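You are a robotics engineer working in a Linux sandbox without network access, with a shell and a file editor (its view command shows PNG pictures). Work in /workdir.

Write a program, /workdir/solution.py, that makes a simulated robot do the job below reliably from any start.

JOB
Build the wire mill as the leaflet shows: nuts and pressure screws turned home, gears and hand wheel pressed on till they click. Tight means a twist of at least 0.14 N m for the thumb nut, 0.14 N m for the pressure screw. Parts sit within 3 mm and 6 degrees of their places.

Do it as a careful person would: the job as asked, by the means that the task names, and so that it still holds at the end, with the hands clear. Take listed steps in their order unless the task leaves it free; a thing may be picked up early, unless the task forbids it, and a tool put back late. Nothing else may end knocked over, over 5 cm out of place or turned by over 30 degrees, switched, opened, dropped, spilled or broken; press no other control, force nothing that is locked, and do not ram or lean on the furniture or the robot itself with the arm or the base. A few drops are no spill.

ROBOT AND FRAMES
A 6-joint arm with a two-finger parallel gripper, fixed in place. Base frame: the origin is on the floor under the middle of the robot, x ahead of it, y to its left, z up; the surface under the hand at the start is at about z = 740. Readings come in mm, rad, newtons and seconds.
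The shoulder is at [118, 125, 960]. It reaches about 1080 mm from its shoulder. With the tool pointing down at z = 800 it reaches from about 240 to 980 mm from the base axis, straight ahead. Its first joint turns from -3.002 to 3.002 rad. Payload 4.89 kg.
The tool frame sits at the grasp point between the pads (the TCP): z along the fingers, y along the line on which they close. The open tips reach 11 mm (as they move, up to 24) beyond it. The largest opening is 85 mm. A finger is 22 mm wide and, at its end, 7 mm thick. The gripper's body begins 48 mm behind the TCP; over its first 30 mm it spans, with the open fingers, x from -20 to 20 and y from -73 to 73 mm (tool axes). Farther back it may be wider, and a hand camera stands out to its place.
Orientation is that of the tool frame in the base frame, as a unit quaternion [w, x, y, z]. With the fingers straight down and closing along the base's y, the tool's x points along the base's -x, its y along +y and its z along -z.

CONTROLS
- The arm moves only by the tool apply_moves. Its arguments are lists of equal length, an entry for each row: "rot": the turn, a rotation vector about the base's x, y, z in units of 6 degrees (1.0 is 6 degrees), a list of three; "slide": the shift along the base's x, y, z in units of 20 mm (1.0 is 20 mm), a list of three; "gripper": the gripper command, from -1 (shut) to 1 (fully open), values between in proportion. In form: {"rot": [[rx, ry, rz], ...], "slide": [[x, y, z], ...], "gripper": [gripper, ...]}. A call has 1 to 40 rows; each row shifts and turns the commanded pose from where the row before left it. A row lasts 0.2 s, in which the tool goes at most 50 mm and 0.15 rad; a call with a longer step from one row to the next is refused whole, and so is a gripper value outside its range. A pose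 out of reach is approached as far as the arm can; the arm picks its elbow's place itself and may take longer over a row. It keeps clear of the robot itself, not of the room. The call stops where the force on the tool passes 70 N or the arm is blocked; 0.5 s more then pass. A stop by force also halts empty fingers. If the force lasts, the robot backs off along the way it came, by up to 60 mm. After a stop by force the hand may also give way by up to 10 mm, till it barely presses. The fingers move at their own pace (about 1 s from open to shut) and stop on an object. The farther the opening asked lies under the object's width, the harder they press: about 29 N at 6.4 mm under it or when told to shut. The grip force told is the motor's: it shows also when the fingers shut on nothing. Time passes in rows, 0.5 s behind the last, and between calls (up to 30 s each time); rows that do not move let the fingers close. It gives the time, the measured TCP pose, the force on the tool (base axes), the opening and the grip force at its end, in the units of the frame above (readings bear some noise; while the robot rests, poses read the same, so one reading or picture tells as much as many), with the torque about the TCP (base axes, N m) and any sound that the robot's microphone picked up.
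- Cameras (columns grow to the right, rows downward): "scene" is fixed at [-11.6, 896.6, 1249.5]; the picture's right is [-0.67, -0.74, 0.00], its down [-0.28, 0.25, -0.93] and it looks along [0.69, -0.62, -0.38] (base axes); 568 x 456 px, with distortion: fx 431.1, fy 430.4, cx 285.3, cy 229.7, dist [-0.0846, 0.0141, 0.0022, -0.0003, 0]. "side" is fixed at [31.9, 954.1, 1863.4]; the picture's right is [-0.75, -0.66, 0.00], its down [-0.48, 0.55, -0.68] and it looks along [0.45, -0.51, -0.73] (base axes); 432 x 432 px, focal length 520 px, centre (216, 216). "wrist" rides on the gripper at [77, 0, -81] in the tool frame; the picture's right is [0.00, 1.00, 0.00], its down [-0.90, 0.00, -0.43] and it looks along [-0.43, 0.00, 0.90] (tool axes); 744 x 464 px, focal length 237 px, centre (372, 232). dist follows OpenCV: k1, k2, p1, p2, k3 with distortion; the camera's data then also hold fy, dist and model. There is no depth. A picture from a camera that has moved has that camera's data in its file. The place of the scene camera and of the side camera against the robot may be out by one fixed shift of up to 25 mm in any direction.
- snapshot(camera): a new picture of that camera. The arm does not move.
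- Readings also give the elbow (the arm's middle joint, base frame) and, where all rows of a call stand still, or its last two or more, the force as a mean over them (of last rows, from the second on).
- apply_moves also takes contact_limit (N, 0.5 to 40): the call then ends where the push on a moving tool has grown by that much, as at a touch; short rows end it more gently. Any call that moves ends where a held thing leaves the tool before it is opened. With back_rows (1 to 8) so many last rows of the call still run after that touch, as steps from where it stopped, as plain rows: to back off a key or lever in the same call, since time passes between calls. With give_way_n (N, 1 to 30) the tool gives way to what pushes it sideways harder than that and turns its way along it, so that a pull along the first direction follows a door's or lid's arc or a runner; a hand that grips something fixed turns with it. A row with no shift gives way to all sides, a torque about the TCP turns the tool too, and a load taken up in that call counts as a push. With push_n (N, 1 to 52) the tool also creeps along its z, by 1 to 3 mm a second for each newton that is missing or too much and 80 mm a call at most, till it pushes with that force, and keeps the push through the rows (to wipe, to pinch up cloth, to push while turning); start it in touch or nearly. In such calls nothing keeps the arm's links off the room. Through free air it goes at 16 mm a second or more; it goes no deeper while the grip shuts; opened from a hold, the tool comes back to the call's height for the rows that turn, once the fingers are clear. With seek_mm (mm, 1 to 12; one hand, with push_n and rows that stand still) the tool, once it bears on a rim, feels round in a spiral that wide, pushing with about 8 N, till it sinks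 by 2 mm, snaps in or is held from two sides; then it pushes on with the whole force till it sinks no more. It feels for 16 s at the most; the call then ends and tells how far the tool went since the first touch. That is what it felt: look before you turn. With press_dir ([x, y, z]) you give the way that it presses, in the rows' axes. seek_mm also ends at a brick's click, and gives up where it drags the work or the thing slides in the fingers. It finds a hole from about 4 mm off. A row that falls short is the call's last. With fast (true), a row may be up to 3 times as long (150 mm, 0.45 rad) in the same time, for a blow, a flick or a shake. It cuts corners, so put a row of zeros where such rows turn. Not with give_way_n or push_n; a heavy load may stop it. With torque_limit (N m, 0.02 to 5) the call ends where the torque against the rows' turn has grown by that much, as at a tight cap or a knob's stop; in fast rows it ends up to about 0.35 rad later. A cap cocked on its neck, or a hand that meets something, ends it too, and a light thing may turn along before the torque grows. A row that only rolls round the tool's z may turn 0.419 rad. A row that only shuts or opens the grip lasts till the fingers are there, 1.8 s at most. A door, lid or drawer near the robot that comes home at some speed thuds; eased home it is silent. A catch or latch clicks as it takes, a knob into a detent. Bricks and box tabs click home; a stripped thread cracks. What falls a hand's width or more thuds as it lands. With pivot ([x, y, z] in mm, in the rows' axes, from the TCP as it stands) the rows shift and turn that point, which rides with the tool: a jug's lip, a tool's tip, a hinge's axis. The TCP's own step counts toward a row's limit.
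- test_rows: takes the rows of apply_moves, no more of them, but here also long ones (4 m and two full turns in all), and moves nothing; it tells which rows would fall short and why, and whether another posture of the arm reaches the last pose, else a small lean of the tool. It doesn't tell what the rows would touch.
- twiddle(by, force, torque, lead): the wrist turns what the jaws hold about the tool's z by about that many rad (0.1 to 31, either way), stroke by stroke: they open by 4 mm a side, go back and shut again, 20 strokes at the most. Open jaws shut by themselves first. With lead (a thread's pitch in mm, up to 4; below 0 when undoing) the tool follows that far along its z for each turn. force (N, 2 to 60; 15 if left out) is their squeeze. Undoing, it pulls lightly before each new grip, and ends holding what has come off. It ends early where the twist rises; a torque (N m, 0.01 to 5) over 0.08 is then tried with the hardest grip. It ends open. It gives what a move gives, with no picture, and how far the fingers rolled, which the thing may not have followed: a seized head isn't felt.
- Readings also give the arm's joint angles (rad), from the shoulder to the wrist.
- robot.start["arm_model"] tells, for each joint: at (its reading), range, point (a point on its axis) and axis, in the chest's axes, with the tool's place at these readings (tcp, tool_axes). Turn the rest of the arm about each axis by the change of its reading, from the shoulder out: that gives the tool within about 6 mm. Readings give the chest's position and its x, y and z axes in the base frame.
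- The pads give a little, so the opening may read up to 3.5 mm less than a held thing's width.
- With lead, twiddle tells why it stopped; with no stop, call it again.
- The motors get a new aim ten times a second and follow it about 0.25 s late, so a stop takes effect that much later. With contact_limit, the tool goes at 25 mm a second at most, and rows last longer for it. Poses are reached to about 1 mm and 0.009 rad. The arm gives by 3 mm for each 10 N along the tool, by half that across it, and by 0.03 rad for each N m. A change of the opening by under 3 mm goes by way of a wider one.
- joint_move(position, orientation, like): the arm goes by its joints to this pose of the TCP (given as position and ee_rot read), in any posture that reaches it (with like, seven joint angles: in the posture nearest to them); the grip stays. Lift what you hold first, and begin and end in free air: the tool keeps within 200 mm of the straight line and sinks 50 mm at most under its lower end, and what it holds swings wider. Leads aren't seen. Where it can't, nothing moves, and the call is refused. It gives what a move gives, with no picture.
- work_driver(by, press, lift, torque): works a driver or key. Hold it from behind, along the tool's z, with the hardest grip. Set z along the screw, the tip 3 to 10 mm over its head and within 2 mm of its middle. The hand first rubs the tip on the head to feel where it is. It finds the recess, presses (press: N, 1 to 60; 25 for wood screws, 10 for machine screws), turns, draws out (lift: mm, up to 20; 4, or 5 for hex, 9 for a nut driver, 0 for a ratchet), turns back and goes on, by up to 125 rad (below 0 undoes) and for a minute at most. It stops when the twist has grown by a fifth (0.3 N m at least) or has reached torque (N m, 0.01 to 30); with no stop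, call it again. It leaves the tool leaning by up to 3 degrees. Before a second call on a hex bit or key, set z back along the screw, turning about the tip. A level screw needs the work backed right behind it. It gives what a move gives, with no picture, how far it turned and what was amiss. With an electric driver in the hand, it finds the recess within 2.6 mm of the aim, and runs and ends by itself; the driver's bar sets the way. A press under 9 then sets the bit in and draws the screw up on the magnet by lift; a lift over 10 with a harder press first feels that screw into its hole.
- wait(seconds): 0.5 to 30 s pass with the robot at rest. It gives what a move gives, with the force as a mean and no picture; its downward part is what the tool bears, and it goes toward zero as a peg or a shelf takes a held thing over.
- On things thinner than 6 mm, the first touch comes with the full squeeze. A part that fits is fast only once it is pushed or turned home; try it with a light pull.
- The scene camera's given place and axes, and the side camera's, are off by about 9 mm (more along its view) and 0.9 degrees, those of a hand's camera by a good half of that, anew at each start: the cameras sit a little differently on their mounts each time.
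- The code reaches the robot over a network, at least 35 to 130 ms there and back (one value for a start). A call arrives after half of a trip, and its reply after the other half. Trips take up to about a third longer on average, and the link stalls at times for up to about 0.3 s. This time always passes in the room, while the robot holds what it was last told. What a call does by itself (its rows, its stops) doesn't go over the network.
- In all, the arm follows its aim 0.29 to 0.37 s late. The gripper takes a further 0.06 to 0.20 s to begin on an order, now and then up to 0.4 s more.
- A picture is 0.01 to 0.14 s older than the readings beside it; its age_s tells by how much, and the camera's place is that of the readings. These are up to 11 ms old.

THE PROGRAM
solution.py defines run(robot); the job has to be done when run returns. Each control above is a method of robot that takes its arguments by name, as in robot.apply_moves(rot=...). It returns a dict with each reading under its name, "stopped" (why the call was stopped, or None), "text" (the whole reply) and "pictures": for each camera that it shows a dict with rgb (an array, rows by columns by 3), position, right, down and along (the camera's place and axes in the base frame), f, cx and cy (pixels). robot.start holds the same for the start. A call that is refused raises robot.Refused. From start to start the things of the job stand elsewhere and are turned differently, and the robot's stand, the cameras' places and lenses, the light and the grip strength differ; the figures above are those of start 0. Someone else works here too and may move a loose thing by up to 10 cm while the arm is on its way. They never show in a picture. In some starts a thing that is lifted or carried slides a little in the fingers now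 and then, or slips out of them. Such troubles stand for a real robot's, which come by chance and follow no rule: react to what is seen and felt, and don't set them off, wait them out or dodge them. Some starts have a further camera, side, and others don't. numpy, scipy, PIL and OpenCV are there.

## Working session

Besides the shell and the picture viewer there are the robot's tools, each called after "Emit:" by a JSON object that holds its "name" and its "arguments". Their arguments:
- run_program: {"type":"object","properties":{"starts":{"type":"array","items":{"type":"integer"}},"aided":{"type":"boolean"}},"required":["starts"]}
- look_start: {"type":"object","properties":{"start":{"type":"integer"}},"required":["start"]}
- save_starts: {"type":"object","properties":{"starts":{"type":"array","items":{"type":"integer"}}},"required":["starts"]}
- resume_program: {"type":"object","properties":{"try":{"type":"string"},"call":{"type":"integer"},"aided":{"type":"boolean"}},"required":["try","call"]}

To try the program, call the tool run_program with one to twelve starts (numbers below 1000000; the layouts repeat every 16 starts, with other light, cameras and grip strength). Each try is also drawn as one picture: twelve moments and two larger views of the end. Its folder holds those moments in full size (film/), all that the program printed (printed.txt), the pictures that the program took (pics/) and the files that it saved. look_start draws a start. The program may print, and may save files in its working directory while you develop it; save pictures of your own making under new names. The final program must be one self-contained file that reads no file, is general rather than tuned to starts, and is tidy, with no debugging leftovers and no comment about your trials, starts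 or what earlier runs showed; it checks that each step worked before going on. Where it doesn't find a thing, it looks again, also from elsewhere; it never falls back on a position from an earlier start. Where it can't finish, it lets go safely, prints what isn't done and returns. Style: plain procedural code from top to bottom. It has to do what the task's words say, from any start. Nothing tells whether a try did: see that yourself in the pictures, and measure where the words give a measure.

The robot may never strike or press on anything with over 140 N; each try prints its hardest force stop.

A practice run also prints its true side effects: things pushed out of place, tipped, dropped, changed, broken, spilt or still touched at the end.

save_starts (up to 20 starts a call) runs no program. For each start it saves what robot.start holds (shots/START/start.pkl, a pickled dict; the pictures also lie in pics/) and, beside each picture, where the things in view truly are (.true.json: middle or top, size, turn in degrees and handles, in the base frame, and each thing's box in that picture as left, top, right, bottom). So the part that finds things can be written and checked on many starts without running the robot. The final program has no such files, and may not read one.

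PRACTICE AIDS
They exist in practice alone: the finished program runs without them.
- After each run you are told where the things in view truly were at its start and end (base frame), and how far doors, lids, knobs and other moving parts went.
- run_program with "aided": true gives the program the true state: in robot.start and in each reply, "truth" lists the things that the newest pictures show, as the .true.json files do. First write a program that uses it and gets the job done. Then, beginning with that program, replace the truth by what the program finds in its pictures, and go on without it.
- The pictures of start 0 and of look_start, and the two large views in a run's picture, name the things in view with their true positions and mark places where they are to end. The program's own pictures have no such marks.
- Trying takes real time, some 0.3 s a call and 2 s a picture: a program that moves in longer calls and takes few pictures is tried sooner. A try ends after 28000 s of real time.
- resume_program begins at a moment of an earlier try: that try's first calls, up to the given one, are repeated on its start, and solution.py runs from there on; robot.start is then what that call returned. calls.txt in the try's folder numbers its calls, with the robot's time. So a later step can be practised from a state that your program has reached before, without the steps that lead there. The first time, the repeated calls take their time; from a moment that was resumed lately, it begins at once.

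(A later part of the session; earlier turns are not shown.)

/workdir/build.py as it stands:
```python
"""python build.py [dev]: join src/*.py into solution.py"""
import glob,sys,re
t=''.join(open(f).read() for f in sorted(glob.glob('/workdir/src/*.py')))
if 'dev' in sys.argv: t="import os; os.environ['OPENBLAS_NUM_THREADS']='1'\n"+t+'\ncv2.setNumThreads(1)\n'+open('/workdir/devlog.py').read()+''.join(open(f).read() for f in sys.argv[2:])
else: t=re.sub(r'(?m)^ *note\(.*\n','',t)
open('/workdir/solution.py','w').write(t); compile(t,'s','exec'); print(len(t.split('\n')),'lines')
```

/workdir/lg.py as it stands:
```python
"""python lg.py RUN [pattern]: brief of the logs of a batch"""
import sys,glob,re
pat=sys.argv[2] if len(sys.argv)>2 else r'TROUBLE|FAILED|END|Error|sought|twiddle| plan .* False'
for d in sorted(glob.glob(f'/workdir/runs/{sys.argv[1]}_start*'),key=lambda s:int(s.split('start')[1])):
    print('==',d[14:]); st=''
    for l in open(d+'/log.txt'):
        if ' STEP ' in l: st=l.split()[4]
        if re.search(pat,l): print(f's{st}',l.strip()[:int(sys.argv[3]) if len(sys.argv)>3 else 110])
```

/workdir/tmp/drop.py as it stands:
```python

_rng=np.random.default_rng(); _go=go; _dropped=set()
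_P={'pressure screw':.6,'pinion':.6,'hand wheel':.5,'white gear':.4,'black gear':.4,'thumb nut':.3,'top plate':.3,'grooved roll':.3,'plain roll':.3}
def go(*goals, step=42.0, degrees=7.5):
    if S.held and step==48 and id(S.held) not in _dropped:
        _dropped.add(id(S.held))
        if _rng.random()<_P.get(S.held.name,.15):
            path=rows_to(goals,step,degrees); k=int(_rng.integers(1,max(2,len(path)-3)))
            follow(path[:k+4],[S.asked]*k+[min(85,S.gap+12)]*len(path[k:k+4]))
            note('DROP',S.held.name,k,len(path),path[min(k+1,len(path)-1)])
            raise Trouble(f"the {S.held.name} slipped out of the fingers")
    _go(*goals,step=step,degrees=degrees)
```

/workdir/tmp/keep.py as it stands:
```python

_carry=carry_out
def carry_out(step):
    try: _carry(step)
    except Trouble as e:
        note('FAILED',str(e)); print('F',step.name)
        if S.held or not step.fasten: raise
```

```bash
cd /workdir; python build.py dev tmp/keep.py tmp/drop.py
```

```text
2153 lines
```

Emit:
{"name": "run_program", "arguments": {"starts": [64,65,66,67,68,69,70,71,72,73,74,75], "aided": true}}

```text
start 64: the program ran to its end; ended at 1406 s after 714 calls; force stops 0; side effects: none; picture: runs/020_start64/film.png
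truly, at the start (base frame, mm): bronze bearing middle [564.0, 223.0, 756.0], turned 124.0 degrees; bronze bearing middle [883.0, 219.0, 757.0], turned -81.0 degrees; red spring block middle [688.0, 196.0, 768.0], turned -138.0 degrees; red spring block middle [784.0, -50.0, 756.0], turned -91.0 degrees; black pressure block middle [745.0, 216.0, 763.0], turned -60.0 degrees; black pressure block middle [890.0, 93.0, 758.0], turned 96.0 degrees; grooved roll middle [626.0, 607.0, 772.0], turned 0.0 degrees; plain roll middle [696.0, 618.0, 772.0], turned 0.0 degrees; top plate middle [833.0, 680.0, 777.0], turned 131.0 degrees; brass pinion middle [599.0, -51.0, 759.0], turned -137.0 degrees; black steel gear middle [621.0, 65.0, 767.0], turned 0.0 degrees; white nylon gear middle [621.0, 5.0, 767.0], turned 0.0 degrees; hand wheel middle [708.0, 113.0, 788.0], turned 180.0 degrees; thumb nut middle [677.0, 423.0, 759.0], turned 119.0 degrees; pressure screw middle [854.0, 153.0, 775.0], turned 122.0 degrees; thumb nut middle [563.0, 359.0, 751.0], turned -90.0 degrees
truly, at the end (base frame, mm): bronze bearing middle [771.0, 393.0, 794.0], turned 90.0 degrees; bronze bearing middle [771.0, 308.0, 794.0], turned -90.0 degrees; red spring block middle [771.0, 308.0, 819.0], turned -90.0 degrees; red spring block middle [771.0, 393.0, 819.0], turned -90.0 degrees; black pressure block middle [771.0, 308.0, 847.0], turned -90.0 degrees; black pressure block middle [771.0, 393.0, 847.0], turned 90.0 degrees; grooved roll middle [771.0, 333.0, 803.0], turned 0.0 degrees; plain roll middle [771.0, 344.0, 836.0], turned 0.0 degrees; top plate middle [771.0, 350.0, 888.0], turned 90.0 degrees; brass pinion middle [771.0, 350.0, 914.0], turned -79.0 degrees; black steel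 gear middle [770.0, 289.0, 803.0], turned 0.0 degrees; white nylon gear middle [771.0, 289.0, 836.0], turned 0.0 degrees; hand wheel middle [770.0, 255.0, 803.0], turned 179.0 degrees; thumb nut middle [792.0, 392.0, 880.0], turned 123.0 degrees; pressure screw middle [771.0, 308.0, 882.0], turned -152.0 degrees; thumb nut middle [750.0, 308.0, 880.0], turned -143.0 degrees

start 65: the program ran to its end; ended at 1527 s after 759 calls; force stops 0; side effects: none; picture: runs/020_start65/film.png
truly, at the start (base frame, mm): bronze bearing middle [628.0, 355.0, 760.0], turned -127.0 degrees; bronze bearing middle [521.0, 416.0, 759.0], turned 116.0 degrees; red spring block middle [500.0, 239.0, 756.0], turned 124.0 degrees; red spring block middle [778.0, 251.0, 768.0], turned 115.0 degrees; black pressure block middle [600.0, 297.0, 763.0], turned -11.0 degrees; black pressure block middle [661.0, 243.0, 763.0], turned 76.0 degrees; grooved roll middle [576.0, 657.0, 772.0], turned 0.0 degrees; plain roll middle [646.0, 667.0, 772.0], turned 0.0 degrees; top plate middle [745.0, 710.0, 777.0], turned -126.0 degrees; brass pinion middle [722.0, 52.0, 771.0], turned -32.0 degrees; black steel gear middle [571.0, 115.0, 767.0], turned 0.0 degrees; white nylon gear middle [571.0, 55.0, 767.0], turned 0.0 degrees; hand wheel middle [658.0, 163.0, 788.0], turned 180.0 degrees; thumb nut middle [498.0, 627.0, 747.0], turned 60.0 degrees; pressure screw middle [817.0, 153.0, 775.0], turned 99.0 degrees; thumb nut middle [806.0, 340.0, 759.0], turned 82.0 degrees
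truly, at the end (base frame, mm): bronze bearing middle [720.0, 442.0, 794.0], turned -90.0 degrees; bronze bearing middle [720.0, 357.0, 794.0], turned 90.0 degrees; red spring block middle [720.0, 357.0, 819.0], turned 90.0 degrees; red spring block middle [720.0, 442.0, 819.0], turned 90.0 degrees; black pressure block middle [720.0, 358.0, 847.0], turned 90.0 degrees; black pressure block middle [720.0, 442.0, 847.0], turned 90.0 degrees; grooved roll middle [720.0, 383.0, 803.0], turned 0.0 degrees; plain roll middle [720.0, 393.0, 836.0], turned 0.0 degrees; top plate middle [721.0, 400.0, 888.0], turned -90.0 degrees; brass pinion middle [721.0, 400.0, 914.0], turned -90.0 degrees; black steel gear middle [720.0, 339.0, 803.0], turned 0.0 degrees; white nylon gear middle [720.0, 338.0, 836.0], turned 0.0 degrees; hand wheel middle [720.0, 305.0, 803.0], turned 0.0 degrees; thumb nut middle [699.0, 358.0, 880.0], turned -108.0 degrees; pressure screw middle [721.0, 442.0, 882.0], turned 83.0 degrees; thumb nut middle [741.0, 442.0, 880.0], turned 74.0 degrees

start 66: the program ran to its end; ended at 1430 s after 699 calls; force stops 0; side effects: none; picture: runs/020_start66/film.png
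truly, at the start (base frame, mm): bronze bearing middle [451.0, 511.0, 748.0], turned -162.0 degrees; bronze bearing middle [735.0, 176.0, 760.0], turned -74.0 degrees; red spring block middle [598.0, 199.0, 768.0], turned -125.0 degrees; red spring block middle [686.0, -72.0, 756.0], turned 177.0 degrees; black pressure block middle [455.0, 79.0, 751.0], turned -36.0 degrees; black pressure block middle [657.0, 246.0, 763.0], turned -56.0 degrees; grooved roll middle [526.0, 607.0, 772.0], turned 0.0 degrees; plain roll middle [596.0, 618.0, 772.0], turned 0.0 degrees; top plate middle [733.0, 615.0, 777.0], turned -131.0 degrees; brass pinion middle [493.0, 201.0, 771.0], turned 169.0 degrees; black steel gear middle [521.0, 65.0, 767.0], turned 0.0 degrees; white nylon gear middle [521.0, 5.0, 767.0], turned 0.0 degrees; hand wheel middle [608.0, 114.0, 788.0], turned 180.0 degrees; thumb nut middle [584.0, 402.0, 759.0], turned -114.0 degrees; pressure screw middle [763.0, 4.0, 775.0], turned -53.0 degrees; thumb nut middle [735.0, 509.0, 759.0], turned 71.0 degrees
truly, at the end (base frame, mm): bronze bearing middle [671.0, 308.0, 794.0], turned -90.0 degrees; bronze bearing middle [671.0, 392.0, 794.0], turned -90.0 degrees; red spring block middle [671.0, 308.0, 819.0], turned -90.0 degrees; red spring block middle [671.0, 392.0, 819.0], turned 90.0 degrees; black pressure block middle [670.0, 308.0, 847.0], turned -90.0 degrees; black pressure block middle [671.0, 392.0, 847.0], turned -90.0 degrees; grooved roll middle [671.0, 333.0, 803.0], turned 0.0 degrees; plain roll middle [670.0, 343.0, 836.0], turned 0.0 degrees; top plate middle [671.0, 351.0, 888.0], turned -90.0 degrees; brass pinion middle [671.0, 350.0, 914.0], turned -90.0 degrees; black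 steel gear middle [671.0, 289.0, 803.0], turned 0.0 degrees; white nylon gear middle [670.0, 289.0, 836.0], turned 0.0 degrees; hand wheel middle [670.0, 255.0, 803.0], turned 179.0 degrees; thumb nut middle [650.0, 308.0, 880.0], turned -108.0 degrees; pressure screw middle [671.0, 309.0, 882.0], turned -124.0 degrees; thumb nut middle [692.0, 392.0, 880.0], turned 74.0 degrees

start 67: the program ran to its end; ended at 1304 s after 634 calls; force stops 0; side effects: none; picture: runs/020_start67/film.png
truly, at the start (base frame, mm): bronze bearing middle [502.0, 501.0, 748.0], turned 131.0 degrees; bronze bearing middle [502.0, 452.0, 748.0], turned -99.0 degrees; red spring block middle [757.0, 567.0, 768.0], turned -121.0 degrees; red spring block middle [729.0, 166.0, 768.0], turned 80.0 degrees; black pressure block middle [509.0, 283.0, 758.0], turned 79.0 degrees; black pressure block middle [543.0, 145.0, 763.0], turned 154.0 degrees; grooved roll middle [576.0, 607.0, 772.0], turned 0.0 degrees; plain roll middle [646.0, 618.0, 772.0], turned 0.0 degrees; top plate middle [772.0, 702.0, 777.0], turned 57.0 degrees; brass pinion middle [819.0, -49.0, 759.0], turned 102.0 degrees; black steel gear middle [571.0, 65.0, 767.0], turned 0.0 degrees; white nylon gear middle [571.0, 5.0, 767.0], turned 0.0 degrees; hand wheel middle [658.0, 113.0, 788.0], turned 180.0 degrees; thumb nut middle [504.0, 399.0, 747.0], turned 177.0 degrees; pressure screw middle [613.0, 350.0, 775.0], turned 49.0 degrees; thumb nut middle [655.0, 227.0, 759.0], turned -12.0 degrees
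truly, at the end (base frame, mm): bronze bearing middle [721.0, 308.0, 794.0], turned 90.0 degrees; bronze bearing middle [720.0, 392.0, 794.0], turned -90.0 degrees; red spring block middle [720.0, 392.0, 819.0], turned -90.0 degrees; red spring block middle [721.0, 307.0, 819.0], turned 90.0 degrees; black pressure block middle [721.0, 308.0, 847.0], turned 90.0 degrees; black pressure block middle [720.0, 392.0, 847.0], turned 90.0 degrees; grooved roll middle [721.0, 333.0, 803.0], turned 0.0 degrees; plain roll middle [721.0, 343.0, 836.0], turned 0.0 degrees; top plate middle [720.0, 350.0, 888.0], turned 90.0 degrees; brass pinion middle [720.0, 350.0, 914.0], turned 90.0 degrees; black steel gear middle [721.0, 289.0, 803.0], turned 0.0 degrees; white nylon gear middle [721.0, 288.0, 836.0], turned 1.0 degrees; hand wheel middle [721.0, 255.0, 803.0], turned 179.0 degrees; thumb nut middle [741.0, 392.0, 880.0], turned 152.0 degrees; pressure screw middle [720.0, 392.0, 882.0], turned 69.0 degrees; thumb nut middle [699.0, 308.0, 880.0], turned 165.0 degrees

start 68: the program ran to its end; ended at 308 s after 123 calls; force stops 0; side effects: none; picture: runs/020_start68/film.png
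truly, at the start (base frame, mm): bronze bearing middle [563.0, 632.0, 756.0], turned 117.0 degrees; bronze bearing middle [566.0, 295.0, 756.0], turned 97.0 degrees; red spring block middle [556.0, 336.0, 762.0], turned -90.0 degrees; red spring block middle [542.0, 377.0, 751.0], turned -166.0 degrees; black pressure block middle [633.0, 413.0, 763.0], turned 100.0 degrees; black pressure block middle [621.0, -54.0, 751.0], turned -47.0 degrees; grooved roll middle [626.0, 607.0, 772.0], turned 0.0 degrees; plain roll middle [696.0, 617.0, 772.0], turned 0.0 degrees; top plate middle [785.0, 602.0, 777.0], turned -64.0 degrees; brass pinion middle [706.0, -82.0, 753.0], turned -45.0 degrees; black steel gear middle [621.0, 65.0, 767.0], turned 0.0 degrees; white nylon gear middle [621.0, 5.0, 767.0], turned 0.0 degrees; hand wheel middle [708.0, 113.0, 788.0], turned 180.0 degrees; thumb nut middle [710.0, 486.0, 759.0], turned -37.0 degrees; pressure screw middle [851.0, 88.0, 775.0], turned -108.0 degrees; thumb nut middle [682.0, 346.0, 759.0], turned -14.0 degrees
truly, at the end (base frame, mm): bronze bearing middle [771.0, 392.0, 794.0], turned 90.0 degrees; bronze bearing middle [771.0, 308.0, 794.0], turned 90.0 degrees; red spring block middle [556.0, 336.0, 762.0], turned -90.0 degrees; red spring block middle [542.0, 377.0, 751.0], turned -166.0 degrees; black pressure block middle [633.0, 413.0, 763.0], turned 100.0 degrees; black pressure block middle [621.0, -54.0, 751.0], turned -47.0 degrees; grooved roll middle [670.0, 544.0, 768.0], turned -179.0 degrees; plain roll middle [696.0, 617.0, 772.0], turned 0.0 degrees; top plate middle [785.0, 602.0, 777.0], turned -64.0 degrees; brass pinion middle [706.0, -82.0, 753.0], turned -45.0 degrees; black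 steel gear middle [621.0, 65.0, 767.0], turned 0.0 degrees; white nylon gear middle [621.0, 5.0, 767.0], turned 0.0 degrees; hand wheel middle [708.0, 113.0, 788.0], turned 180.0 degrees; thumb nut middle [710.0, 486.0, 759.0], turned -37.0 degrees; pressure screw middle [851.0, 88.0, 775.0], turned -108.0 degrees; thumb nut middle [682.0, 346.0, 759.0], turned -14.0 degrees
F grooved roll
Stopped: there is no way to grasp the grooved roll. Not done: grooved roll, red block, red block, plain roll, black block, black block, top plate, thumb nut, thumb nut, white gear, black gear, hand wheel, pressure screw, pressure screw, pinion.

start 69: the program ran to its end; ended at 1328 s after 622 calls; force stops 0; side effects: none; picture: runs/020_start69/film.png
truly, at the start (base frame, mm): bronze bearing middle [586.0, 327.0, 760.0], turned 64.0 degrees; bronze bearing middle [505.0, 458.0, 760.0], turned -9.0 degrees; red spring block middle [402.0, 647.0, 756.0], turned -89.0 degrees; red spring block middle [389.0, 473.0, 751.0], turned 148.0 degrees; black pressure block middle [417.0, 231.0, 758.0], turned 63.0 degrees; black pressure block middle [407.0, 84.0, 757.0], turned -106.0 degrees; grooved roll middle [476.0, 707.0, 772.0], turned 0.0 degrees; plain roll middle [546.0, 717.0, 772.0], turned 0.0 degrees; top plate middle [706.0, 744.0, 777.0], turned 132.0 degrees; brass pinion middle [509.0, 278.0, 771.0], turned -109.0 degrees; black steel gear middle [471.0, 165.0, 767.0], turned 0.0 degrees; white nylon gear middle [471.0, 105.0, 767.0], turned 0.0 degrees; hand wheel middle [558.0, 213.0, 788.0], turned 180.0 degrees; thumb nut middle [655.0, 568.0, 759.0], turned -4.0 degrees; pressure screw middle [591.0, 96.0, 775.0], turned -113.0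 degrees; thumb nut middle [530.0, 528.0, 759.0], turned -85.0 degrees
truly, at the end (base frame, mm): bronze bearing middle [621.0, 408.0, 794.0], turned 90.0 degrees; bronze bearing middle [621.0, 493.0, 794.0], turned -90.0 degrees; red spring block middle [621.0, 493.0, 819.0], turned -90.0 degrees; red spring block middle [621.0, 408.0, 819.0], turned -90.0 degrees; black pressure block middle [621.0, 493.0, 847.0], turned 90.0 degrees; black pressure block middle [621.0, 408.0, 847.0], turned -89.0 degrees; grooved roll middle [621.0, 433.0, 803.0], turned 0.0 degrees; plain roll middle [621.0, 443.0, 836.0], turned 1.0 degrees; top plate middle [621.0, 450.0, 888.0], turned 90.0 degrees; brass pinion middle [621.0, 450.0, 914.0], turned -90.0 degrees; black steel gear middle [621.0, 389.0, 803.0], turned 0.0 degrees; white nylon gear middle [621.0, 389.0, 835.0], turned 0.0 degrees; hand wheel middle [621.0, 355.0, 803.0], turned 179.0 degrees; thumb nut middle [600.0, 408.0, 880.0], turned -8.0 degrees; pressure screw middle [621.0, 492.0, 882.0], turned -162.0 degrees; thumb nut middle [642.0, 492.0, 880.0], turned -94.0 degrees

start 70: the program ran to its end; ended at 1178 s after 555 calls; force stops 0; side effects: none; picture: runs/020_start70/film.png
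truly, at the start (base frame, mm): bronze bearing middle [617.0, 224.0, 760.0], turned -127.0 degrees; bronze bearing middle [454.0, 530.0, 748.0], turned -123.0 degrees; red spring block middle [438.0, 233.0, 751.0], turned 92.0 degrees; red spring block middle [703.0, 191.0, 768.0], turned -2.0 degrees; black pressure block middle [737.0, 525.0, 763.0], turned -106.0 degrees; black pressure block middle [443.0, 165.0, 751.0], turned 37.0 degrees; grooved roll middle [526.0, 607.0, 772.0], turned 0.0 degrees; plain roll middle [596.0, 618.0, 772.0], turned 0.0 degrees; top plate middle [741.0, 692.0, 777.0], turned -3.0 degrees; brass pinion middle [613.0, -22.0, 771.0], turned 55.0 degrees; black steel gear middle [521.0, 65.0, 767.0], turned 0.0 degrees; white nylon gear middle [521.0, 5.0, 767.0], turned 0.0 degrees; hand wheel middle [608.0, 113.0, 788.0], turned 180.0 degrees; thumb nut middle [663.0, 563.0, 759.0], turned -131.0 degrees; pressure screw middle [710.0, -82.0, 763.0], turned -116.0 degrees; thumb nut middle [584.0, 523.0, 759.0], turned 60.0 degrees
truly, at the end (base frame, mm): bronze bearing middle [670.0, 308.0, 794.0], turned -90.0 degrees; bronze bearing middle [671.0, 392.0, 794.0], turned -90.0 degrees; red spring block middle [670.0, 308.0, 819.0], turned 90.0 degrees; red spring block middle [671.0, 392.0, 819.0], turned -90.0 degrees; black pressure block middle [671.0, 392.0, 847.0], turned -90.0 degrees; black pressure block middle [670.0, 308.0, 847.0], turned -90.0 degrees; grooved roll middle [671.0, 333.0, 803.0], turned 0.0 degrees; plain roll middle [671.0, 343.0, 836.0], turned 0.0 degrees; top plate middle [670.0, 350.0, 888.0], turned -90.0 degrees; brass pinion middle [671.0, 350.0, 914.0], turned 90.0 degrees; black steel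 gear middle [671.0, 289.0, 803.0], turned 0.0 degrees; white nylon gear middle [670.0, 289.0, 836.0], turned 0.0 degrees; hand wheel middle [671.0, 255.0, 803.0], turned 180.0 degrees; thumb nut middle [650.0, 308.0, 880.0], turned -137.0 degrees; pressure screw middle [670.0, 308.0, 882.0], turned 103.0 degrees; thumb nut middle [692.0, 392.0, 880.0], turned 49.0 degrees

start 71: the program ran to its end; ended at 1445 s after 661 calls; force stops 0; side effects: none; picture: runs/020_start71/film.png
truly, at the start (base frame, mm): bronze bearing middle [1071.0, 93.0, 756.0], turned 120.0 degrees; bronze bearing middle [655.0, -386.0, 760.0], turned 135.0 degrees; red spring block middle [936.0, -153.0, 768.0], turned 106.0 degrees; red spring block middle [746.0, -142.0, 768.0], turned 40.0 degrees; black pressure block middle [706.0, -62.0, 763.0], turned -157.0 degrees; black pressure block middle [424.0, -290.0, 751.0], turned 131.0 degrees; grooved roll middle [907.0, 92.0, 772.0], turned -45.0 degrees; plain roll middle [964.0, 50.0, 772.0], turned -45.0 degrees; top plate middle [1023.0, -15.0, 777.0], turned 66.0 degrees; brass pinion middle [650.0, -103.0, 771.0], turned -107.0 degrees; black steel gear middle [520.0, -287.0, 767.0], turned -45.0 degrees; white nylon gear middle [478.0, -330.0, 767.0], turned -45.0 degrees; hand wheel middle [616.0, -314.0, 788.0], turned 135.0 degrees; thumb nut middle [782.0, -349.0, 759.0], turned -42.0 degrees; pressure screw middle [698.0, -448.0, 775.0], turned 55.0 degrees; thumb nut middle [748.0, 30.0, 751.0], turned 68.0 degrees
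truly, at the end (base frame, mm): bronze bearing middle [857.0, -162.0, 794.0], turned 45.0 degrees; bronze bearing middle [797.0, -222.0, 794.0], turned -135.0 degrees; red spring block middle [798.0, -221.0, 819.0], turned 45.0 degrees; red spring block middle [857.0, -162.0, 819.0], turned 45.0 degrees; black pressure block middle [858.0, -162.0, 847.0], turned -135.0 degrees; black pressure block middle [798.0, -221.0, 847.0], turned 45.0 degrees; grooved roll middle [815.0, -204.0, 803.0], turned -45.0 degrees; plain roll middle [823.0, -196.0, 836.0], turned -45.0 degrees; top plate middle [828.0, -192.0, 888.0], turned 45.0 degrees; brass pinion middle [828.0, -191.0, 914.0], turned -135.0 degrees; black steel gear middle [784.0, -235.0, 803.0], turned -45.0 degrees; white nylon gear middle [784.0, -235.0, 836.0], turned -45.0 degrees; hand wheel middle [760.0, -259.0, 803.0], turned 135.0 degrees; thumb nut middle [872.0, -177.0, 880.0], turned -51.0 degrees; pressure screw middle [858.0, -162.0, 882.0], turned 24.0 degrees; thumb nut middle [783.0, -206.0, 880.0], turned -20.0 degrees

start 72: the program ran to its end; ended at 1388 s after 645 calls; force stops 0; side effects: none; picture: runs/020_start72/film.png
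truly, at the start (base frame, mm): bronze bearing middle [697.0, 601.0, 760.0], turned -79.0 degrees; bronze bearing middle [533.0, 164.0, 760.0], turned -33.0 degrees; red spring block middle [717.0, 499.0, 768.0], turned -62.0 degrees; red spring block middle [613.0, 213.0, 768.0], turned 46.0 degrees; black pressure block middle [647.0, 449.0, 763.0], turned 158.0 degrees; black pressure block middle [490.0, 538.0, 751.0], turned 10.0 degrees; grooved roll middle [576.0, 607.0, 772.0], turned 0.0 degrees; plain roll middle [646.0, 617.0, 772.0], turned 0.0 degrees; top plate middle [761.0, 605.0, 777.0], turned -90.0 degrees; brass pinion middle [617.0, -82.0, 759.0], turned 36.0 degrees; black steel gear middle [571.0, 65.0, 767.0], turned 0.0 degrees; white nylon gear middle [571.0, 5.0, 767.0], turned 0.0 degrees; hand wheel middle [658.0, 113.0, 788.0], turned 180.0 degrees; thumb nut middle [494.0, 353.0, 747.0], turned -86.0 degrees; pressure screw middle [820.0, -16.0, 775.0], turned 14.0 degrees; thumb nut middle [802.0, 690.0, 759.0], turned -105.0 degrees
truly, at the end (base frame, mm): bronze bearing middle [720.0, 307.0, 794.0], turned -90.0 degrees; bronze bearing middle [720.0, 392.0, 794.0], turned -90.0 degrees; red spring block middle [720.0, 392.0, 819.0], turned -90.0 degrees; red spring block middle [720.0, 308.0, 819.0], turned 90.0 degrees; black pressure block middle [721.0, 308.0, 847.0], turned 90.0 degrees; black pressure block middle [720.0, 392.0, 847.0], turned 90.0 degrees; grooved roll middle [720.0, 333.0, 803.0], turned 0.0 degrees; plain roll middle [720.0, 343.0, 836.0], turned 0.0 degrees; top plate middle [720.0, 350.0, 888.0], turned -90.0 degrees; brass pinion middle [720.0, 350.0, 914.0], turned 90.0 degrees; black steel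 gear middle [720.0, 289.0, 803.0], turned 180.0 degrees; white nylon gear middle [721.0, 288.0, 836.0], turned 0.0 degrees; hand wheel middle [720.0, 255.0, 803.0], turned 180.0 degrees; thumb nut middle [742.0, 392.0, 880.0], turned -109.0 degrees; pressure screw middle [720.0, 392.0, 882.0], turned 18.0 degrees; thumb nut middle [700.0, 308.0, 880.0], turned -103.0 degrees

start 73: the program ran to its end; ended at 1410 s after 663 calls; force stops 0; side effects: none; picture: runs/020_start73/film.png
truly, at the start (base frame, mm): bronze bearing middle [532.0, 737.0, 748.0], turned -39.0 degrees; bronze bearing middle [762.0, 454.0, 760.0], turned -56.0 degrees; red spring block middle [698.0, 180.0, 768.0], turned 8.0 degrees; red spring block middle [406.0, 368.0, 757.0], turned 97.0 degrees; black pressure block middle [515.0, 467.0, 763.0], turned -133.0 degrees; black pressure block middle [748.0, 281.0, 763.0], turned 158.0 degrees; grooved roll middle [367.0, 518.0, 772.0], turned 45.0 degrees; plain roll middle [409.0, 575.0, 772.0], turned 45.0 degrees; top plate middle [499.0, 648.0, 777.0], turned -45.0 degrees; brass pinion middle [919.0, 98.0, 753.0], turned -94.0 degrees; black steel gear middle [747.0, 132.0, 767.0], turned 45.0 degrees; white nylon gear middle [789.0, 89.0, 767.0], turned 45.0 degrees; hand wheel middle [774.0, 227.0, 788.0], turned -135.0 degrees; thumb nut middle [645.0, 618.0, 751.0], turned -28.0 degrees; pressure screw middle [833.0, 49.0, 763.0], turned -178.0 degrees; thumb nut middle [431.0, 704.0, 759.0], turned 124.0 degrees
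truly, at the end (base frame, mm): bronze bearing middle [621.0, 469.0, 794.0], turned -45.0 degrees; bronze bearing middle [681.0, 409.0, 794.0], turned -45.0 degrees; red spring block middle [621.0, 469.0, 819.0], turned -45.0 degrees; red spring block middle [681.0, 409.0, 819.0], turned 135.0 degrees; black pressure block middle [621.0, 469.0, 847.0], turned -45.0 degrees; black pressure block middle [680.0, 409.0, 847.0], turned 135.0 degrees; grooved roll middle [663.0, 427.0, 803.0], turned 45.0 degrees; plain roll middle [655.0, 434.0, 836.0], turned 45.0 degrees; top plate middle [651.0, 439.0, 888.0], turned -45.0 degrees; brass pinion middle [651.0, 439.0, 914.0], turned 135.0 degrees; black steel gear middle [694.0, 396.0, 803.0], turned 45.0 degrees; white nylon gear middle [694.0, 396.0, 836.0], turned 45.0 degrees; hand wheel middle [718.0, 372.0, 803.0], turned -135.0 degrees; thumb nut middle [666.0, 394.0, 880.0], turned -32.0 degrees; pressure screw middle [681.0, 410.0, 882.0], turned -172.0 degrees; thumb nut middle [636.0, 483.0, 880.0], turned 113.0 degrees

start 74: the program ran to its end; ended at 803 s after 486 calls; force stops 0; side effects: mill mid1 on the floor; picture: runs/020_start74/film.png
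truly, at the start (base frame, mm): bronze bearing middle [558.0, 281.0, 760.0], turned -157.0 degrees; bronze bearing middle [502.0, 386.0, 751.0], turned 157.0 degrees; red spring block middle [760.0, 457.0, 768.0], turned -38.0 degrees; red spring block middle [505.0, 453.0, 756.0], turned -123.0 degrees; black pressure block middle [638.0, 446.0, 763.0], turned -97.0 degrees; black pressure block middle [781.0, 255.0, 763.0], turned -85.0 degrees; grooved roll middle [576.0, 607.0, 772.0], turned 0.0 degrees; plain roll middle [646.0, 617.0, 772.0], turned 0.0 degrees; top plate middle [805.0, 644.0, 777.0], turned 72.0 degrees; brass pinion middle [516.0, -50.0, 759.0], turned -67.0 degrees; black steel gear middle [571.0, 65.0, 767.0], turned 0.0 degrees; white nylon gear middle [571.0, 5.0, 767.0], turned 0.0 degrees; hand wheel middle [658.0, 113.0, 788.0], turned 180.0 degrees; thumb nut middle [512.0, 657.0, 751.0], turned 91.0 degrees; pressure screw middle [847.0, -37.0, 763.0], turned 10.0 degrees; thumb nut middle [763.0, 548.0, 759.0], turned 95.0 degrees
truly, at the end (base frame, mm): bronze bearing middle [721.0, 392.0, 794.0], turned -90.0 degrees; bronze bearing middle [721.0, 308.0, 794.0], turned -90.0 degrees; red spring block middle [721.0, 392.0, 819.0], turned -90.0 degrees; red spring block middle [657.0, 471.0, 16.0], turned -79.0 degrees; black pressure block middle [638.0, 446.0, 763.0], turned -97.0 degrees; grooved roll middle [720.0, 332.0, 803.0], turned 0.0 degrees; plain roll middle [646.0, 618.0, 772.0], turned 0.0 degrees; top plate middle [805.0, 644.0, 777.0], turned 72.0 degrees; brass pinion middle [516.0, -50.0, 759.0], turned -67.0 degrees; black steel gear middle [571.0, 65.0, 767.0], turned 0.0 degrees; white nylon gear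 middle [571.0, 5.0, 767.0], turned 0.0 degrees; hand wheel middle [658.0, 113.0, 788.0], turned 180.0 degrees; thumb nut middle [512.0, 657.0, 751.0], turned 91.0 degrees; pressure screw middle [847.0, -37.0, 763.0], turned 10.0 degrees; thumb nut middle [763.0, 548.0, 759.0], turned 95.0 degrees; pressure screw middle [712.0, 44.0, 775.0], turned 103.0 degrees
F red block
Stopped: no red block is to be seen. Not done: red block, plain roll, black block, black block, top plate, thumb nut, thumb nut, white gear, black gear, hand wheel, pressure screw, pressure screw, pinion.

start 75: the program ran to its end; ended at 1169 s after 576 calls; force stops 0; side effects: none; picture: runs/020_start75/film.png
truly, at the start (base frame, mm): bronze bearing middle [565.0, 338.0, 756.0], turned 145.0 degrees; bronze bearing middle [868.0, 392.0, 760.0], turned 15.0 degrees; red spring block middle [857.0, 462.0, 768.0], turned 62.0 degrees; red spring block middle [860.0, 339.0, 768.0], turned -176.0 degrees; black pressure block middle [569.0, 444.0, 761.0], turned 129.0 degrees; black pressure block middle [765.0, 465.0, 763.0], turned 43.0 degrees; grooved roll middle [626.0, 607.0, 772.0], turned 0.0 degrees; plain roll middle [696.0, 618.0, 772.0], turned 0.0 degrees; top plate middle [837.0, 667.0, 777.0], turned 134.0 degrees; brass pinion middle [667.0, -72.0, 759.0], turned -177.0 degrees; black steel gear middle [621.0, 65.0, 767.0], turned 0.0 degrees; white nylon gear middle [621.0, 5.0, 767.0], turned 0.0 degrees; hand wheel middle [708.0, 113.0, 788.0], turned 180.0 degrees; thumb nut middle [679.0, 314.0, 759.0], turned 41.0 degrees; pressure screw middle [764.0, 236.0, 775.0], turned 119.0 degrees; thumb nut middle [620.0, 341.0, 759.0], turned -68.0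 degrees
truly, at the end (base frame, mm): bronze bearing middle [772.0, 393.0, 794.0], turned 90.0 degrees; bronze bearing middle [772.0, 308.0, 794.0], turned 90.0 degrees; red spring block middle [771.0, 308.0, 819.0], turned 90.0 degrees; red spring block middle [771.0, 393.0, 819.0], turned -90.0 degrees; black pressure block middle [771.0, 308.0, 847.0], turned 89.0 degrees; black pressure block middle [771.0, 393.0, 847.0], turned 90.0 degrees; grooved roll middle [772.0, 333.0, 803.0], turned 0.0 degrees; plain roll middle [771.0, 344.0, 836.0], turned 0.0 degrees; top plate middle [771.0, 350.0, 888.0], turned 90.0 degrees; brass pinion middle [771.0, 350.0, 914.0], turned -90.0 degrees; black steel gear middle [772.0, 289.0, 803.0], turned 0.0 degrees; white nylon gear middle [771.0, 289.0, 836.0], turned 0.0 degrees; hand wheel middle [772.0, 256.0, 803.0], turned 180.0 degrees; thumb nut middle [750.0, 308.0, 880.0], turned 42.0 degrees; pressure screw middle [771.0, 392.0, 882.0], turned 63.0 degrees; thumb nut middle [792.0, 392.0, 880.0], turned -75.0 degrees
```

```bash
cd /workdir && ls && ls src && wc -l src/* && python lg.py 020 'DROP|TROUBLE|FAILED|CRASH|bumped' 200
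```

```text
__pycache__
ba.py
build.py
collect.py
dev.py
devlog.py
ed.py
geo.py
lg.py
mdl.py
mont.py
pics
pr.sh
runs
shots
solution.py
src
start0
tmp
xl2.py
xlib.py
0_head.py
a_arm.py
b_shapes.py
c_sight.py
d_find.py
e_parts.py
f_survey.py
g_plan.py
h_steps.py
i_look.py
j_work.py
   11 src/0_head.py
  163 src/a_arm.py
  226 src/b_shapes.py
  286 src/c_sight.py
   41 src/d_find.py
  247 src/e_parts.py
  190 src/f_survey.py
  257 src/g_plan.py
   28 src/h_steps.py
  278 src/i_look.py
  363 src/j_work.py
 2090 total
== 020_start64
s3 207.8 #113 p28 TROUBLE the fingers missed the red block
s6 339.6 #188 p41 DROP black block 5 12 <[-12.6,-40.7,181.5] z[-0.0,-0.0,-1.0] x[-0.97,-0.24,0.0]>
s6 339.6 #188 p41 TROUBLE the black block slipped out of the fingers
s11 732.5 #376 p64 DROP white gear 4 12 <[-74.5,-220.6,119.7] z[-0.0,-0.0,-1.0] x[0.0,-1.0,0.0]>
s11 732.5 #376 p64 TROUBLE the white gear slipped out of the fingers
s14 867.0 #457 p74 DROP pressure screw 6 12 <[15.0,-1.3,214.7] z[0.0,0.0,-1.0] x[-0.01,-1.0,-0.0]>
s14 867.0 #457 p74 TROUBLE the pressure screw slipped out of the fingers
s14 918.0 #479 p80 DROP pressure screw 3 12 <[-95.2,-113.3,153.1] z[-0.0,-0.0,-1.0] x[-0.02,1.0,0.0]>
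s14 918.0 #479 p80 TROUBLE the pressure screw slipped out of the fingers
s16 1337.8 #674 p96 DROP pinion 4 14 <[-114.7,-267.6,102.9] z[0.0,0.0,-1.0] x[0.85,-0.52,0.0]>
s16 1337.8 #674 p96 TROUBLE the pinion slipped out of the fingers
== 020_start65
s2 157.5 #83 p23 DROP grooved roll 2 13 <[-110.6,211.8,78.2] z[0.0,0.0,-1.0] x[0.0,1.0,0.0]>
s2 157.5 #83 p23 TROUBLE the grooved roll slipped out of the fingers
s3 211.8 #115 p30 DROP red block 4 13 <[-119.1,-67.1,118.4] z[0.0,0.0,-1.0] x[-0.95,-0.31,-0.0]>
s3 211.8 #115 p30 TROUBLE the red block slipped out of the fingers
s6 330.9 #183 p43 TROUBLE the fingers missed the black block
s7 403.2 #219 p50 DROP black block 1 5 <[-122.0,-20.0,80.9] z[0.13,-0.0,-0.99] x[-0.99,-0.0,-0.13]>
s7 403.2 #219 p50 TROUBLE the black block slipped out of the fingers
s8 495.9 #269 p59 DROP top plate 4 11 <[9.9,159.0,157.5] z[0.08,0.23,-0.97] x[0.32,0.92,0.25]>
s8 495.9 #269 p59 TROUBLE the top plate slipped out of the fingers
s9 558.0 #305 p66 DROP thumb nut 1 13 <[-194.1,205.5,80.0] z[0.0,-0.0,-1.0] x[-0.87,0.49,-0.0]>
s9 558.0 #305 p66 TROUBLE the thumb nut slipped out of the fingers
s11 888.8 #439 p84 DROP white gear 1 12 <[-131.3,-315.8,90.4] z[0.0,-0.0,-1.0] x[-0.0,-1.0,0.0]>
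s11 888.8 #439 p84 TROUBLE the white gear slipped out of the fingers
s13 991.7 #509 p92 DROP hand wheel 2 8 <[-25.1,-153.1,89.8] z[0.0,0.13,-0.99] x[0.0,-0.99,-0.13]>
s13 991.7 #509 p92 TROUBLE the hand wheel slipped out of the fingers
s14 1096.7 #560 p102 DROP pressure screw 4 12 <[-75.1,-60.5,178.5] z[-0.0,0.0,-1.0] x[0.01,-1.0,-0.0]>
s14 1096.7 #560 p102 TROUBLE the pressure screw slipped out of the fingers
s16 1478.6 #728 p120 DROP pinion 1 12 <[0.4,-313.4,89.8] z[-0.0,0.0,-1.0] x[-0.61,-0.79,-0.0]>
s16 1478.6 #728 p120 TROUBLE the pinion slipped out of the fingers
== 020_start66
s0 87.2 #40 p17 DROP bearing 3 12 <[43.6,-107.8,153.8] z[0.0,0.0,-1.0] x[-0.98,-0.19,-0.0]>
s0 87.2 #40 p17 TROUBLE the bearing slipped out of the fingers
s5 284.1 #157 p36 DROP plain roll 4 12 <[-36.8,137.4,140.6] z[0.0,0.0,-1.0] x[0.0,1.0,0.0]>
s5 284.1 #157 p36 TROUBLE the plain roll slipped out of the fingers
s8 426.6 #233 p49 DROP top plate 4 10 <[31.8,132.2,184.8] z[0.0,0.0,-1.0] x[-0.64,0.77,0.0]>
s8 426.6 #233 p49 TROUBLE the top plate slipped out of the fingers
s10 631.3 #323 p63 DROP thumb nut 1 10 <[-91.6,52.0,109.4] z[-0.0,-0.0,-1.0] x[-1.0,0.0,-0.0]>
s10 631.3 #323 p63 TROUBLE the thumb nut slipped out of the fingers
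s13 848.5 #435 p74 DROP hand wheel 3 8 <[-6.3,-120.5,90.3] z[-0.0,0.13,-0.99] x[-0.0,-0.99,-0.13]>
s13 848.5 #435 p74 TROUBLE the hand wheel slipped out of the fingers
s15 1085.7 #543 p85 DROP pressure screw 6 13 <[28.2,-135.6,152.1] z[-0.0,0.0,-1.0] x[0.01,-1.0,-0.0]>
s15 1085.7 #543 p85 TROUBLE the pressure screw slipped out of the fingers
s16 1281.2 #633 p94 DROP pinion 9 13 <[-27.7,-23.4,207.6] z[-0.0,-0.0,-1.0] x[-0.98,-0.21,0.0]>
s16 1281.2 #633 p94 TROUBLE the pinion slipped out of the fingers
== 020_start67
s1 119.9 #59 p20 DROP bearing 4 13 <[-114.1,57.8,127.4] z[0.0,0.0,-1.0] x[-0.93,-0.36,-0.0]>
s1 119.9 #59 p20 TROUBLE the bearing slipped out of the fingers
s5 270.6 #151 p36 DROP plain roll 2 12 <[-56.5,206.9,95.2] z[-0.0,0.0,-1.0] x[0.0,-1.0,-0.0]>
s5 270.6 #151 p36 TROUBLE the plain roll slipped out of the fingers
s6 327.0 #183 p43 TROUBLE the black block slipped out of the fingers
s8 413.7 #233 p53 TROUBLE the top plate slipped out of the fingers
s9 476.1 #268 p60 DROP thumb nut 2 11 <[-51.1,-95.6,163.4] z[0.0,-0.0,-1.0] x[0.0,1.0,0.0]>
s9 476.1 #268 p60 TROUBLE the thumb nut slipped out of the fingers
s12 836.1 #417 p80 TROUBLE the black gear slipped out of the fingers
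s12 866.1 #432 p84 DROP black gear 13 29 <[-70.2,-190.5,127.4] z[-0.0,0.43,-0.9] x[-0.99,-0.1,-0.05]>
s12 866.1 #432 p84 TROUBLE the black gear slipped out of the fingers
s14 961.0 #485 p92 DROP pressure screw 11 17 <[-9.0,-6.5,215.5] z[0.0,0.0,-1.0] x[-0.0,-1.0,-0.0]>
s14 961.0 #485 p92 TROUBLE the pressure screw slipped out of the fingers
== 020_start68
s2 179.6 #94 p25 DROP grooved roll 4 13 <[-78.7,148.3,118.4] z[-0.0,-0.0,-1.0] x[-0.0,1.0,-0.0]>
s2 179.6 #94 p25 TROUBLE the grooved roll slipped out of the fingers
s2 188.9 #102 p28 TROUBLE there is no way to grasp the grooved roll
s2 252.2 #115 p34 TROUBLE there is no way to grasp the grooved roll
s2 284.6 #122 p37 TROUBLE there is no way to grasp the grooved roll
s2 284.6 #122 p37 FAILED there is no way to grasp the grooved roll
s2 284.6 #122 p37 CRASH Traceback (most recent call last): |   File "solution.py", line 2086, in run |     carry_out(step) |     ~~~~~~~~~^^^^^^ |   File "solution.py", line 2137, in carry_out |     try:
== 020_start69
s4 253.5 #125 p31 DROP red block 5 14 <[-173.4,14.4,91.4] z[0.09,0.07,-0.99] x[-0.88,-0.47,-0.11]>
s4 253.5 #125 p31 TROUBLE the red block slipped out of the fingers
s14 819.4 #405 p66 DROP pressure screw 6 12 <[18.7,3.1,214.9] z[-0.0,0.0,-1.0] x[0.01,-1.0,-0.0]>
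s14 819.4 #405 p66 TROUBLE the pressure screw slipped out of the fingers
s14 870.5 #425 p72 DROP pressure screw 5 15 <[-16.0,-168.2,136.5] z[0.0,0.0,-1.0] x[-0.04,1.0,0.0]>
s14 870.5 #425 p72 TROUBLE the pressure screw slipped out of the fingers
== 020_start70
s13 708.3 #343 p58 DROP hand wheel 4 8 <[0.0,-108.0,90.7] z[0.0,0.13,-0.99] x[-0.0,-0.99,-0.13]>
s13 708.3 #343 p58 TROUBLE the hand wheel slipped out of the fingers
s15 943.8 #448 p69 DROP pressure screw 2 15 <[32.5,-358.3,96.6] z[-0.0,0.0,-1.0] x[0.01,-1.0,-0.0]>
s15 943.8 #448 p69 TROUBLE the pressure screw slipped out of the fingers
s16 1133.6 #529 p76 DROP pinion 1 13 <[-52.0,-338.0,89.7] z[-0.0,0.0,-1.0] x[0.84,-0.54,-0.0]>
s16 1133.6 #529 p76 TROUBLE the pinion slipped out of the fingers
== 020_start71
s0 94.8 #40 p16 DROP bearing 5 10 <[-43.5,178.5,92.0] z[0.2,0.34,-0.92] x[0.42,0.82,0.39]>
s0 94.8 #40 p16 TROUBLE the bearing slipped out of the fingers
s1 195.2 #89 p25 DROP bearing 3 9 <[-52.5,-170.5,109.4] z[-0.0,0.0,-1.0] x[-1.0,-0.0,0.0]>
s1 195.2 #89 p25 TROUBLE the bearing slipped out of the fingers
s6 430.5 #217 p46 DROP black block 5 10 <[-21.5,37.9,182.6] z[-0.0,-0.0,-1.0] x[1.0,-0.04,-0.0]>
s6 430.5 #217 p46 TROUBLE the black block slipped out of the fingers
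s9 571.4 #291 p61 DROP thumb nut 2 11 <[70.2,-112.6,130.0] z[-0.0,0.0,-1.0] x[0.88,-0.47,-0.0]>
s9 571.4 #291 p61 TROUBLE the thumb nut slipped out of the fingers
s12 900.8 #422 p75 DROP pressure screw 3 7 <[-90.0,-130.0,97.1] z[-0.0,-0.0,-1.0] x[0.0,-1.0,0.0]>
s12 900.8 #422 p75 TROUBLE the pressure screw slipped out of the fingers
s13 976.7 #459 p81 DROP hand wheel 3 8 <[-6.3,-119.6,90.3] z[0.0,0.13,-0.99] x[-0.0,-0.99,-0.13]>
s13 976.7 #459 p81 TROUBLE the hand wheel slipped out of the fingers
s14 1071.4 #501 p89 DROP pressure screw 1 13 <[79.3,-237.7,104.9] z[-0.0,0.0,-1.0] x[0.0,-1.0,-0.0]>
s14 1071.4 #501 p89 TROUBLE the pressure screw slipped out of the fingers
== 020_start72
s0 91.3 #42 p17 DROP bearing 1 11 <[-20.0,217.6,91.3] z[0.01,-0.0,-1.0] x[-0.99,-0.16,-0.01]>
s0 91.3 #42 p17 TROUBLE the bearing slipped out of the fingers
s3 219.5 #110 p30 DROP red block 1 12 <[-108.6,-136.0,127.4] z[-0.0,-0.0,-1.0] x[-0.72,0.69,-0.0]>
s3 219.5 #110 p30 TROUBLE the red block slipped out of the fingers
s9 429.7 #237 p52 DROP thumb nut 3 12 <[-125.5,18.6,133.4] z[0.0,0.0,-1.0] x[1.0,-0.1,0.0]>
s9 429.7 #237 p52 TROUBLE the thumb nut slipped out of the fingers
s10 614.5 #304 p61 TROUBLE the thumb nut slipped out of the fingers
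s12 823.8 #393 p72 DROP black gear 2 10 <[-100.2,-236.4,120.7] z[-0.0,0.61,-0.79] x[-0.0,-0.79,-0.61]>
s12 823.8 #393 p72 TROUBLE the black gear slipped out of the fingers
s12 864.7 #409 p76 DROP pressure screw 4 8 <[-90.0,-130.0,129.6] z[-0.0,-0.0,-1.0] x[-0.87,0.5,0.0]>
s12 864.7 #409 p76 TROUBLE the pressure screw slipped out of the fingers
s13 933.6 #445 p82 DROP hand wheel 4 8 <[0.0,-108.3,90.3] z[0.0,0.13,-0.99] x[-0.0,-0.99,-0.13]>
s13 933.6 #445 p82 TROUBLE the hand wheel slipped out of the fingers
s16 1300.5 #600 p96 DROP pinion 10 15 <[-19.4,-81.7,202.1] z[-0.0,-0.0,-1.0] x[0.98,-0.18,-0.0]>
s16 1300.5 #600 p96 TROUBLE the pinion slipped out of the fingers
s16 1344.1 #620 p102 TROUBLE the pinion slipped out of the fingers
== 020_start73
s11 690.0 #327 p56 DROP white gear 1 12 <[-131.5,-316.5,90.1] z[-0.0,0.0,-1.0] x[0.01,-1.0,-0.0]>
s11 690.0 #327 p56 TROUBLE the white gear slipped out of the fingers
s12 771.4 #371 p66 DROP black gear 2 10 <[-100.4,-237.1,122.3] z[0.0,0.61,-0.79] x[-0.0,-0.79,-0.61]>
s12 771.4 #371 p66 TROUBLE the black gear slipped out of the fingers
s13 849.8 #410 p72 DROP pressure screw 2 8 <[-14.7,-139.1,96.7] z[0.0,-0.0,-1.0] x[0.02,-1.0,0.0]>
s13 849.8 #410 p72 TROUBLE the pressure screw slipped out of the fingers
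s13 910.9 #439 p78 DROP hand wheel 4 8 <[0.0,-108.7,90.3] z[0.0,0.13,-0.99] x[-0.0,-0.99,-0.13]>
s13 910.9 #439 p78 TROUBLE the hand wheel slipped out of the fingers
s15 1143.4 #539 p89 DROP pressure screw 5 16 <[-83.0,-266.3,100.6] z[-0.0,-0.08,-1.0] x[0.01,-1.0,0.08]>
s15 1143.4 #539 p89 TROUBLE the pressure screw slipped out of the fingers
== 020_start74
s3 212.9 #106 p28 DROP red block 2 11 <[-150.7,84.8,98.7] z[-0.0,-0.0,-1.0] x[0.92,-0.4,-0.0]>
s3 212.9 #106 p28 TROUBLE the red block slipped out of the fingers
s4 520.2 #303 p118 TROUBLE no red block is to be seen
s4 662.4 #394 p163 TROUBLE no red block is to be seen
s4 801.1 #485 p208 TROUBLE no red block is to be seen
s4 801.1 #485 p208 FAILED no red block is to be seen
s4 801.1 #485 p208 CRASH Traceback (most recent call last): |   File "solution.py", line 2086, in run |     carry_out(step) |     ~~~~~~~~~^^^^^^ |   File "solution.py", line 2137, in carry_out |     try
== 020_start75
s2 185.4 #87 p25 DROP pressure screw 1 7 <[-42.9,-121.2,97.5] z[-0.0,-0.0,-1.0] x[0.51,0.86,-0.0]>
s2 185.4 #87 p25 TROUBLE the pressure screw slipped out of the fingers
s3 273.6 #131 p34 DROP red block 3 17 <[72.7,1.1,152.0] z[0.03,-0.11,-0.99] x[0.33,-0.94,0.11]>
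s3 273.6 #131 p34 TROUBLE the red block slipped out of the fingers
s13 781.5 #397 p66 DROP hand wheel 3 8 <[-6.3,-119.1,90.7] z[0.0,0.13,-0.99] x[-0.0,-0.99,-0.13]>
s13 781.5 #397 p66 TROUBLE the hand wheel slipped out of the fingers
```

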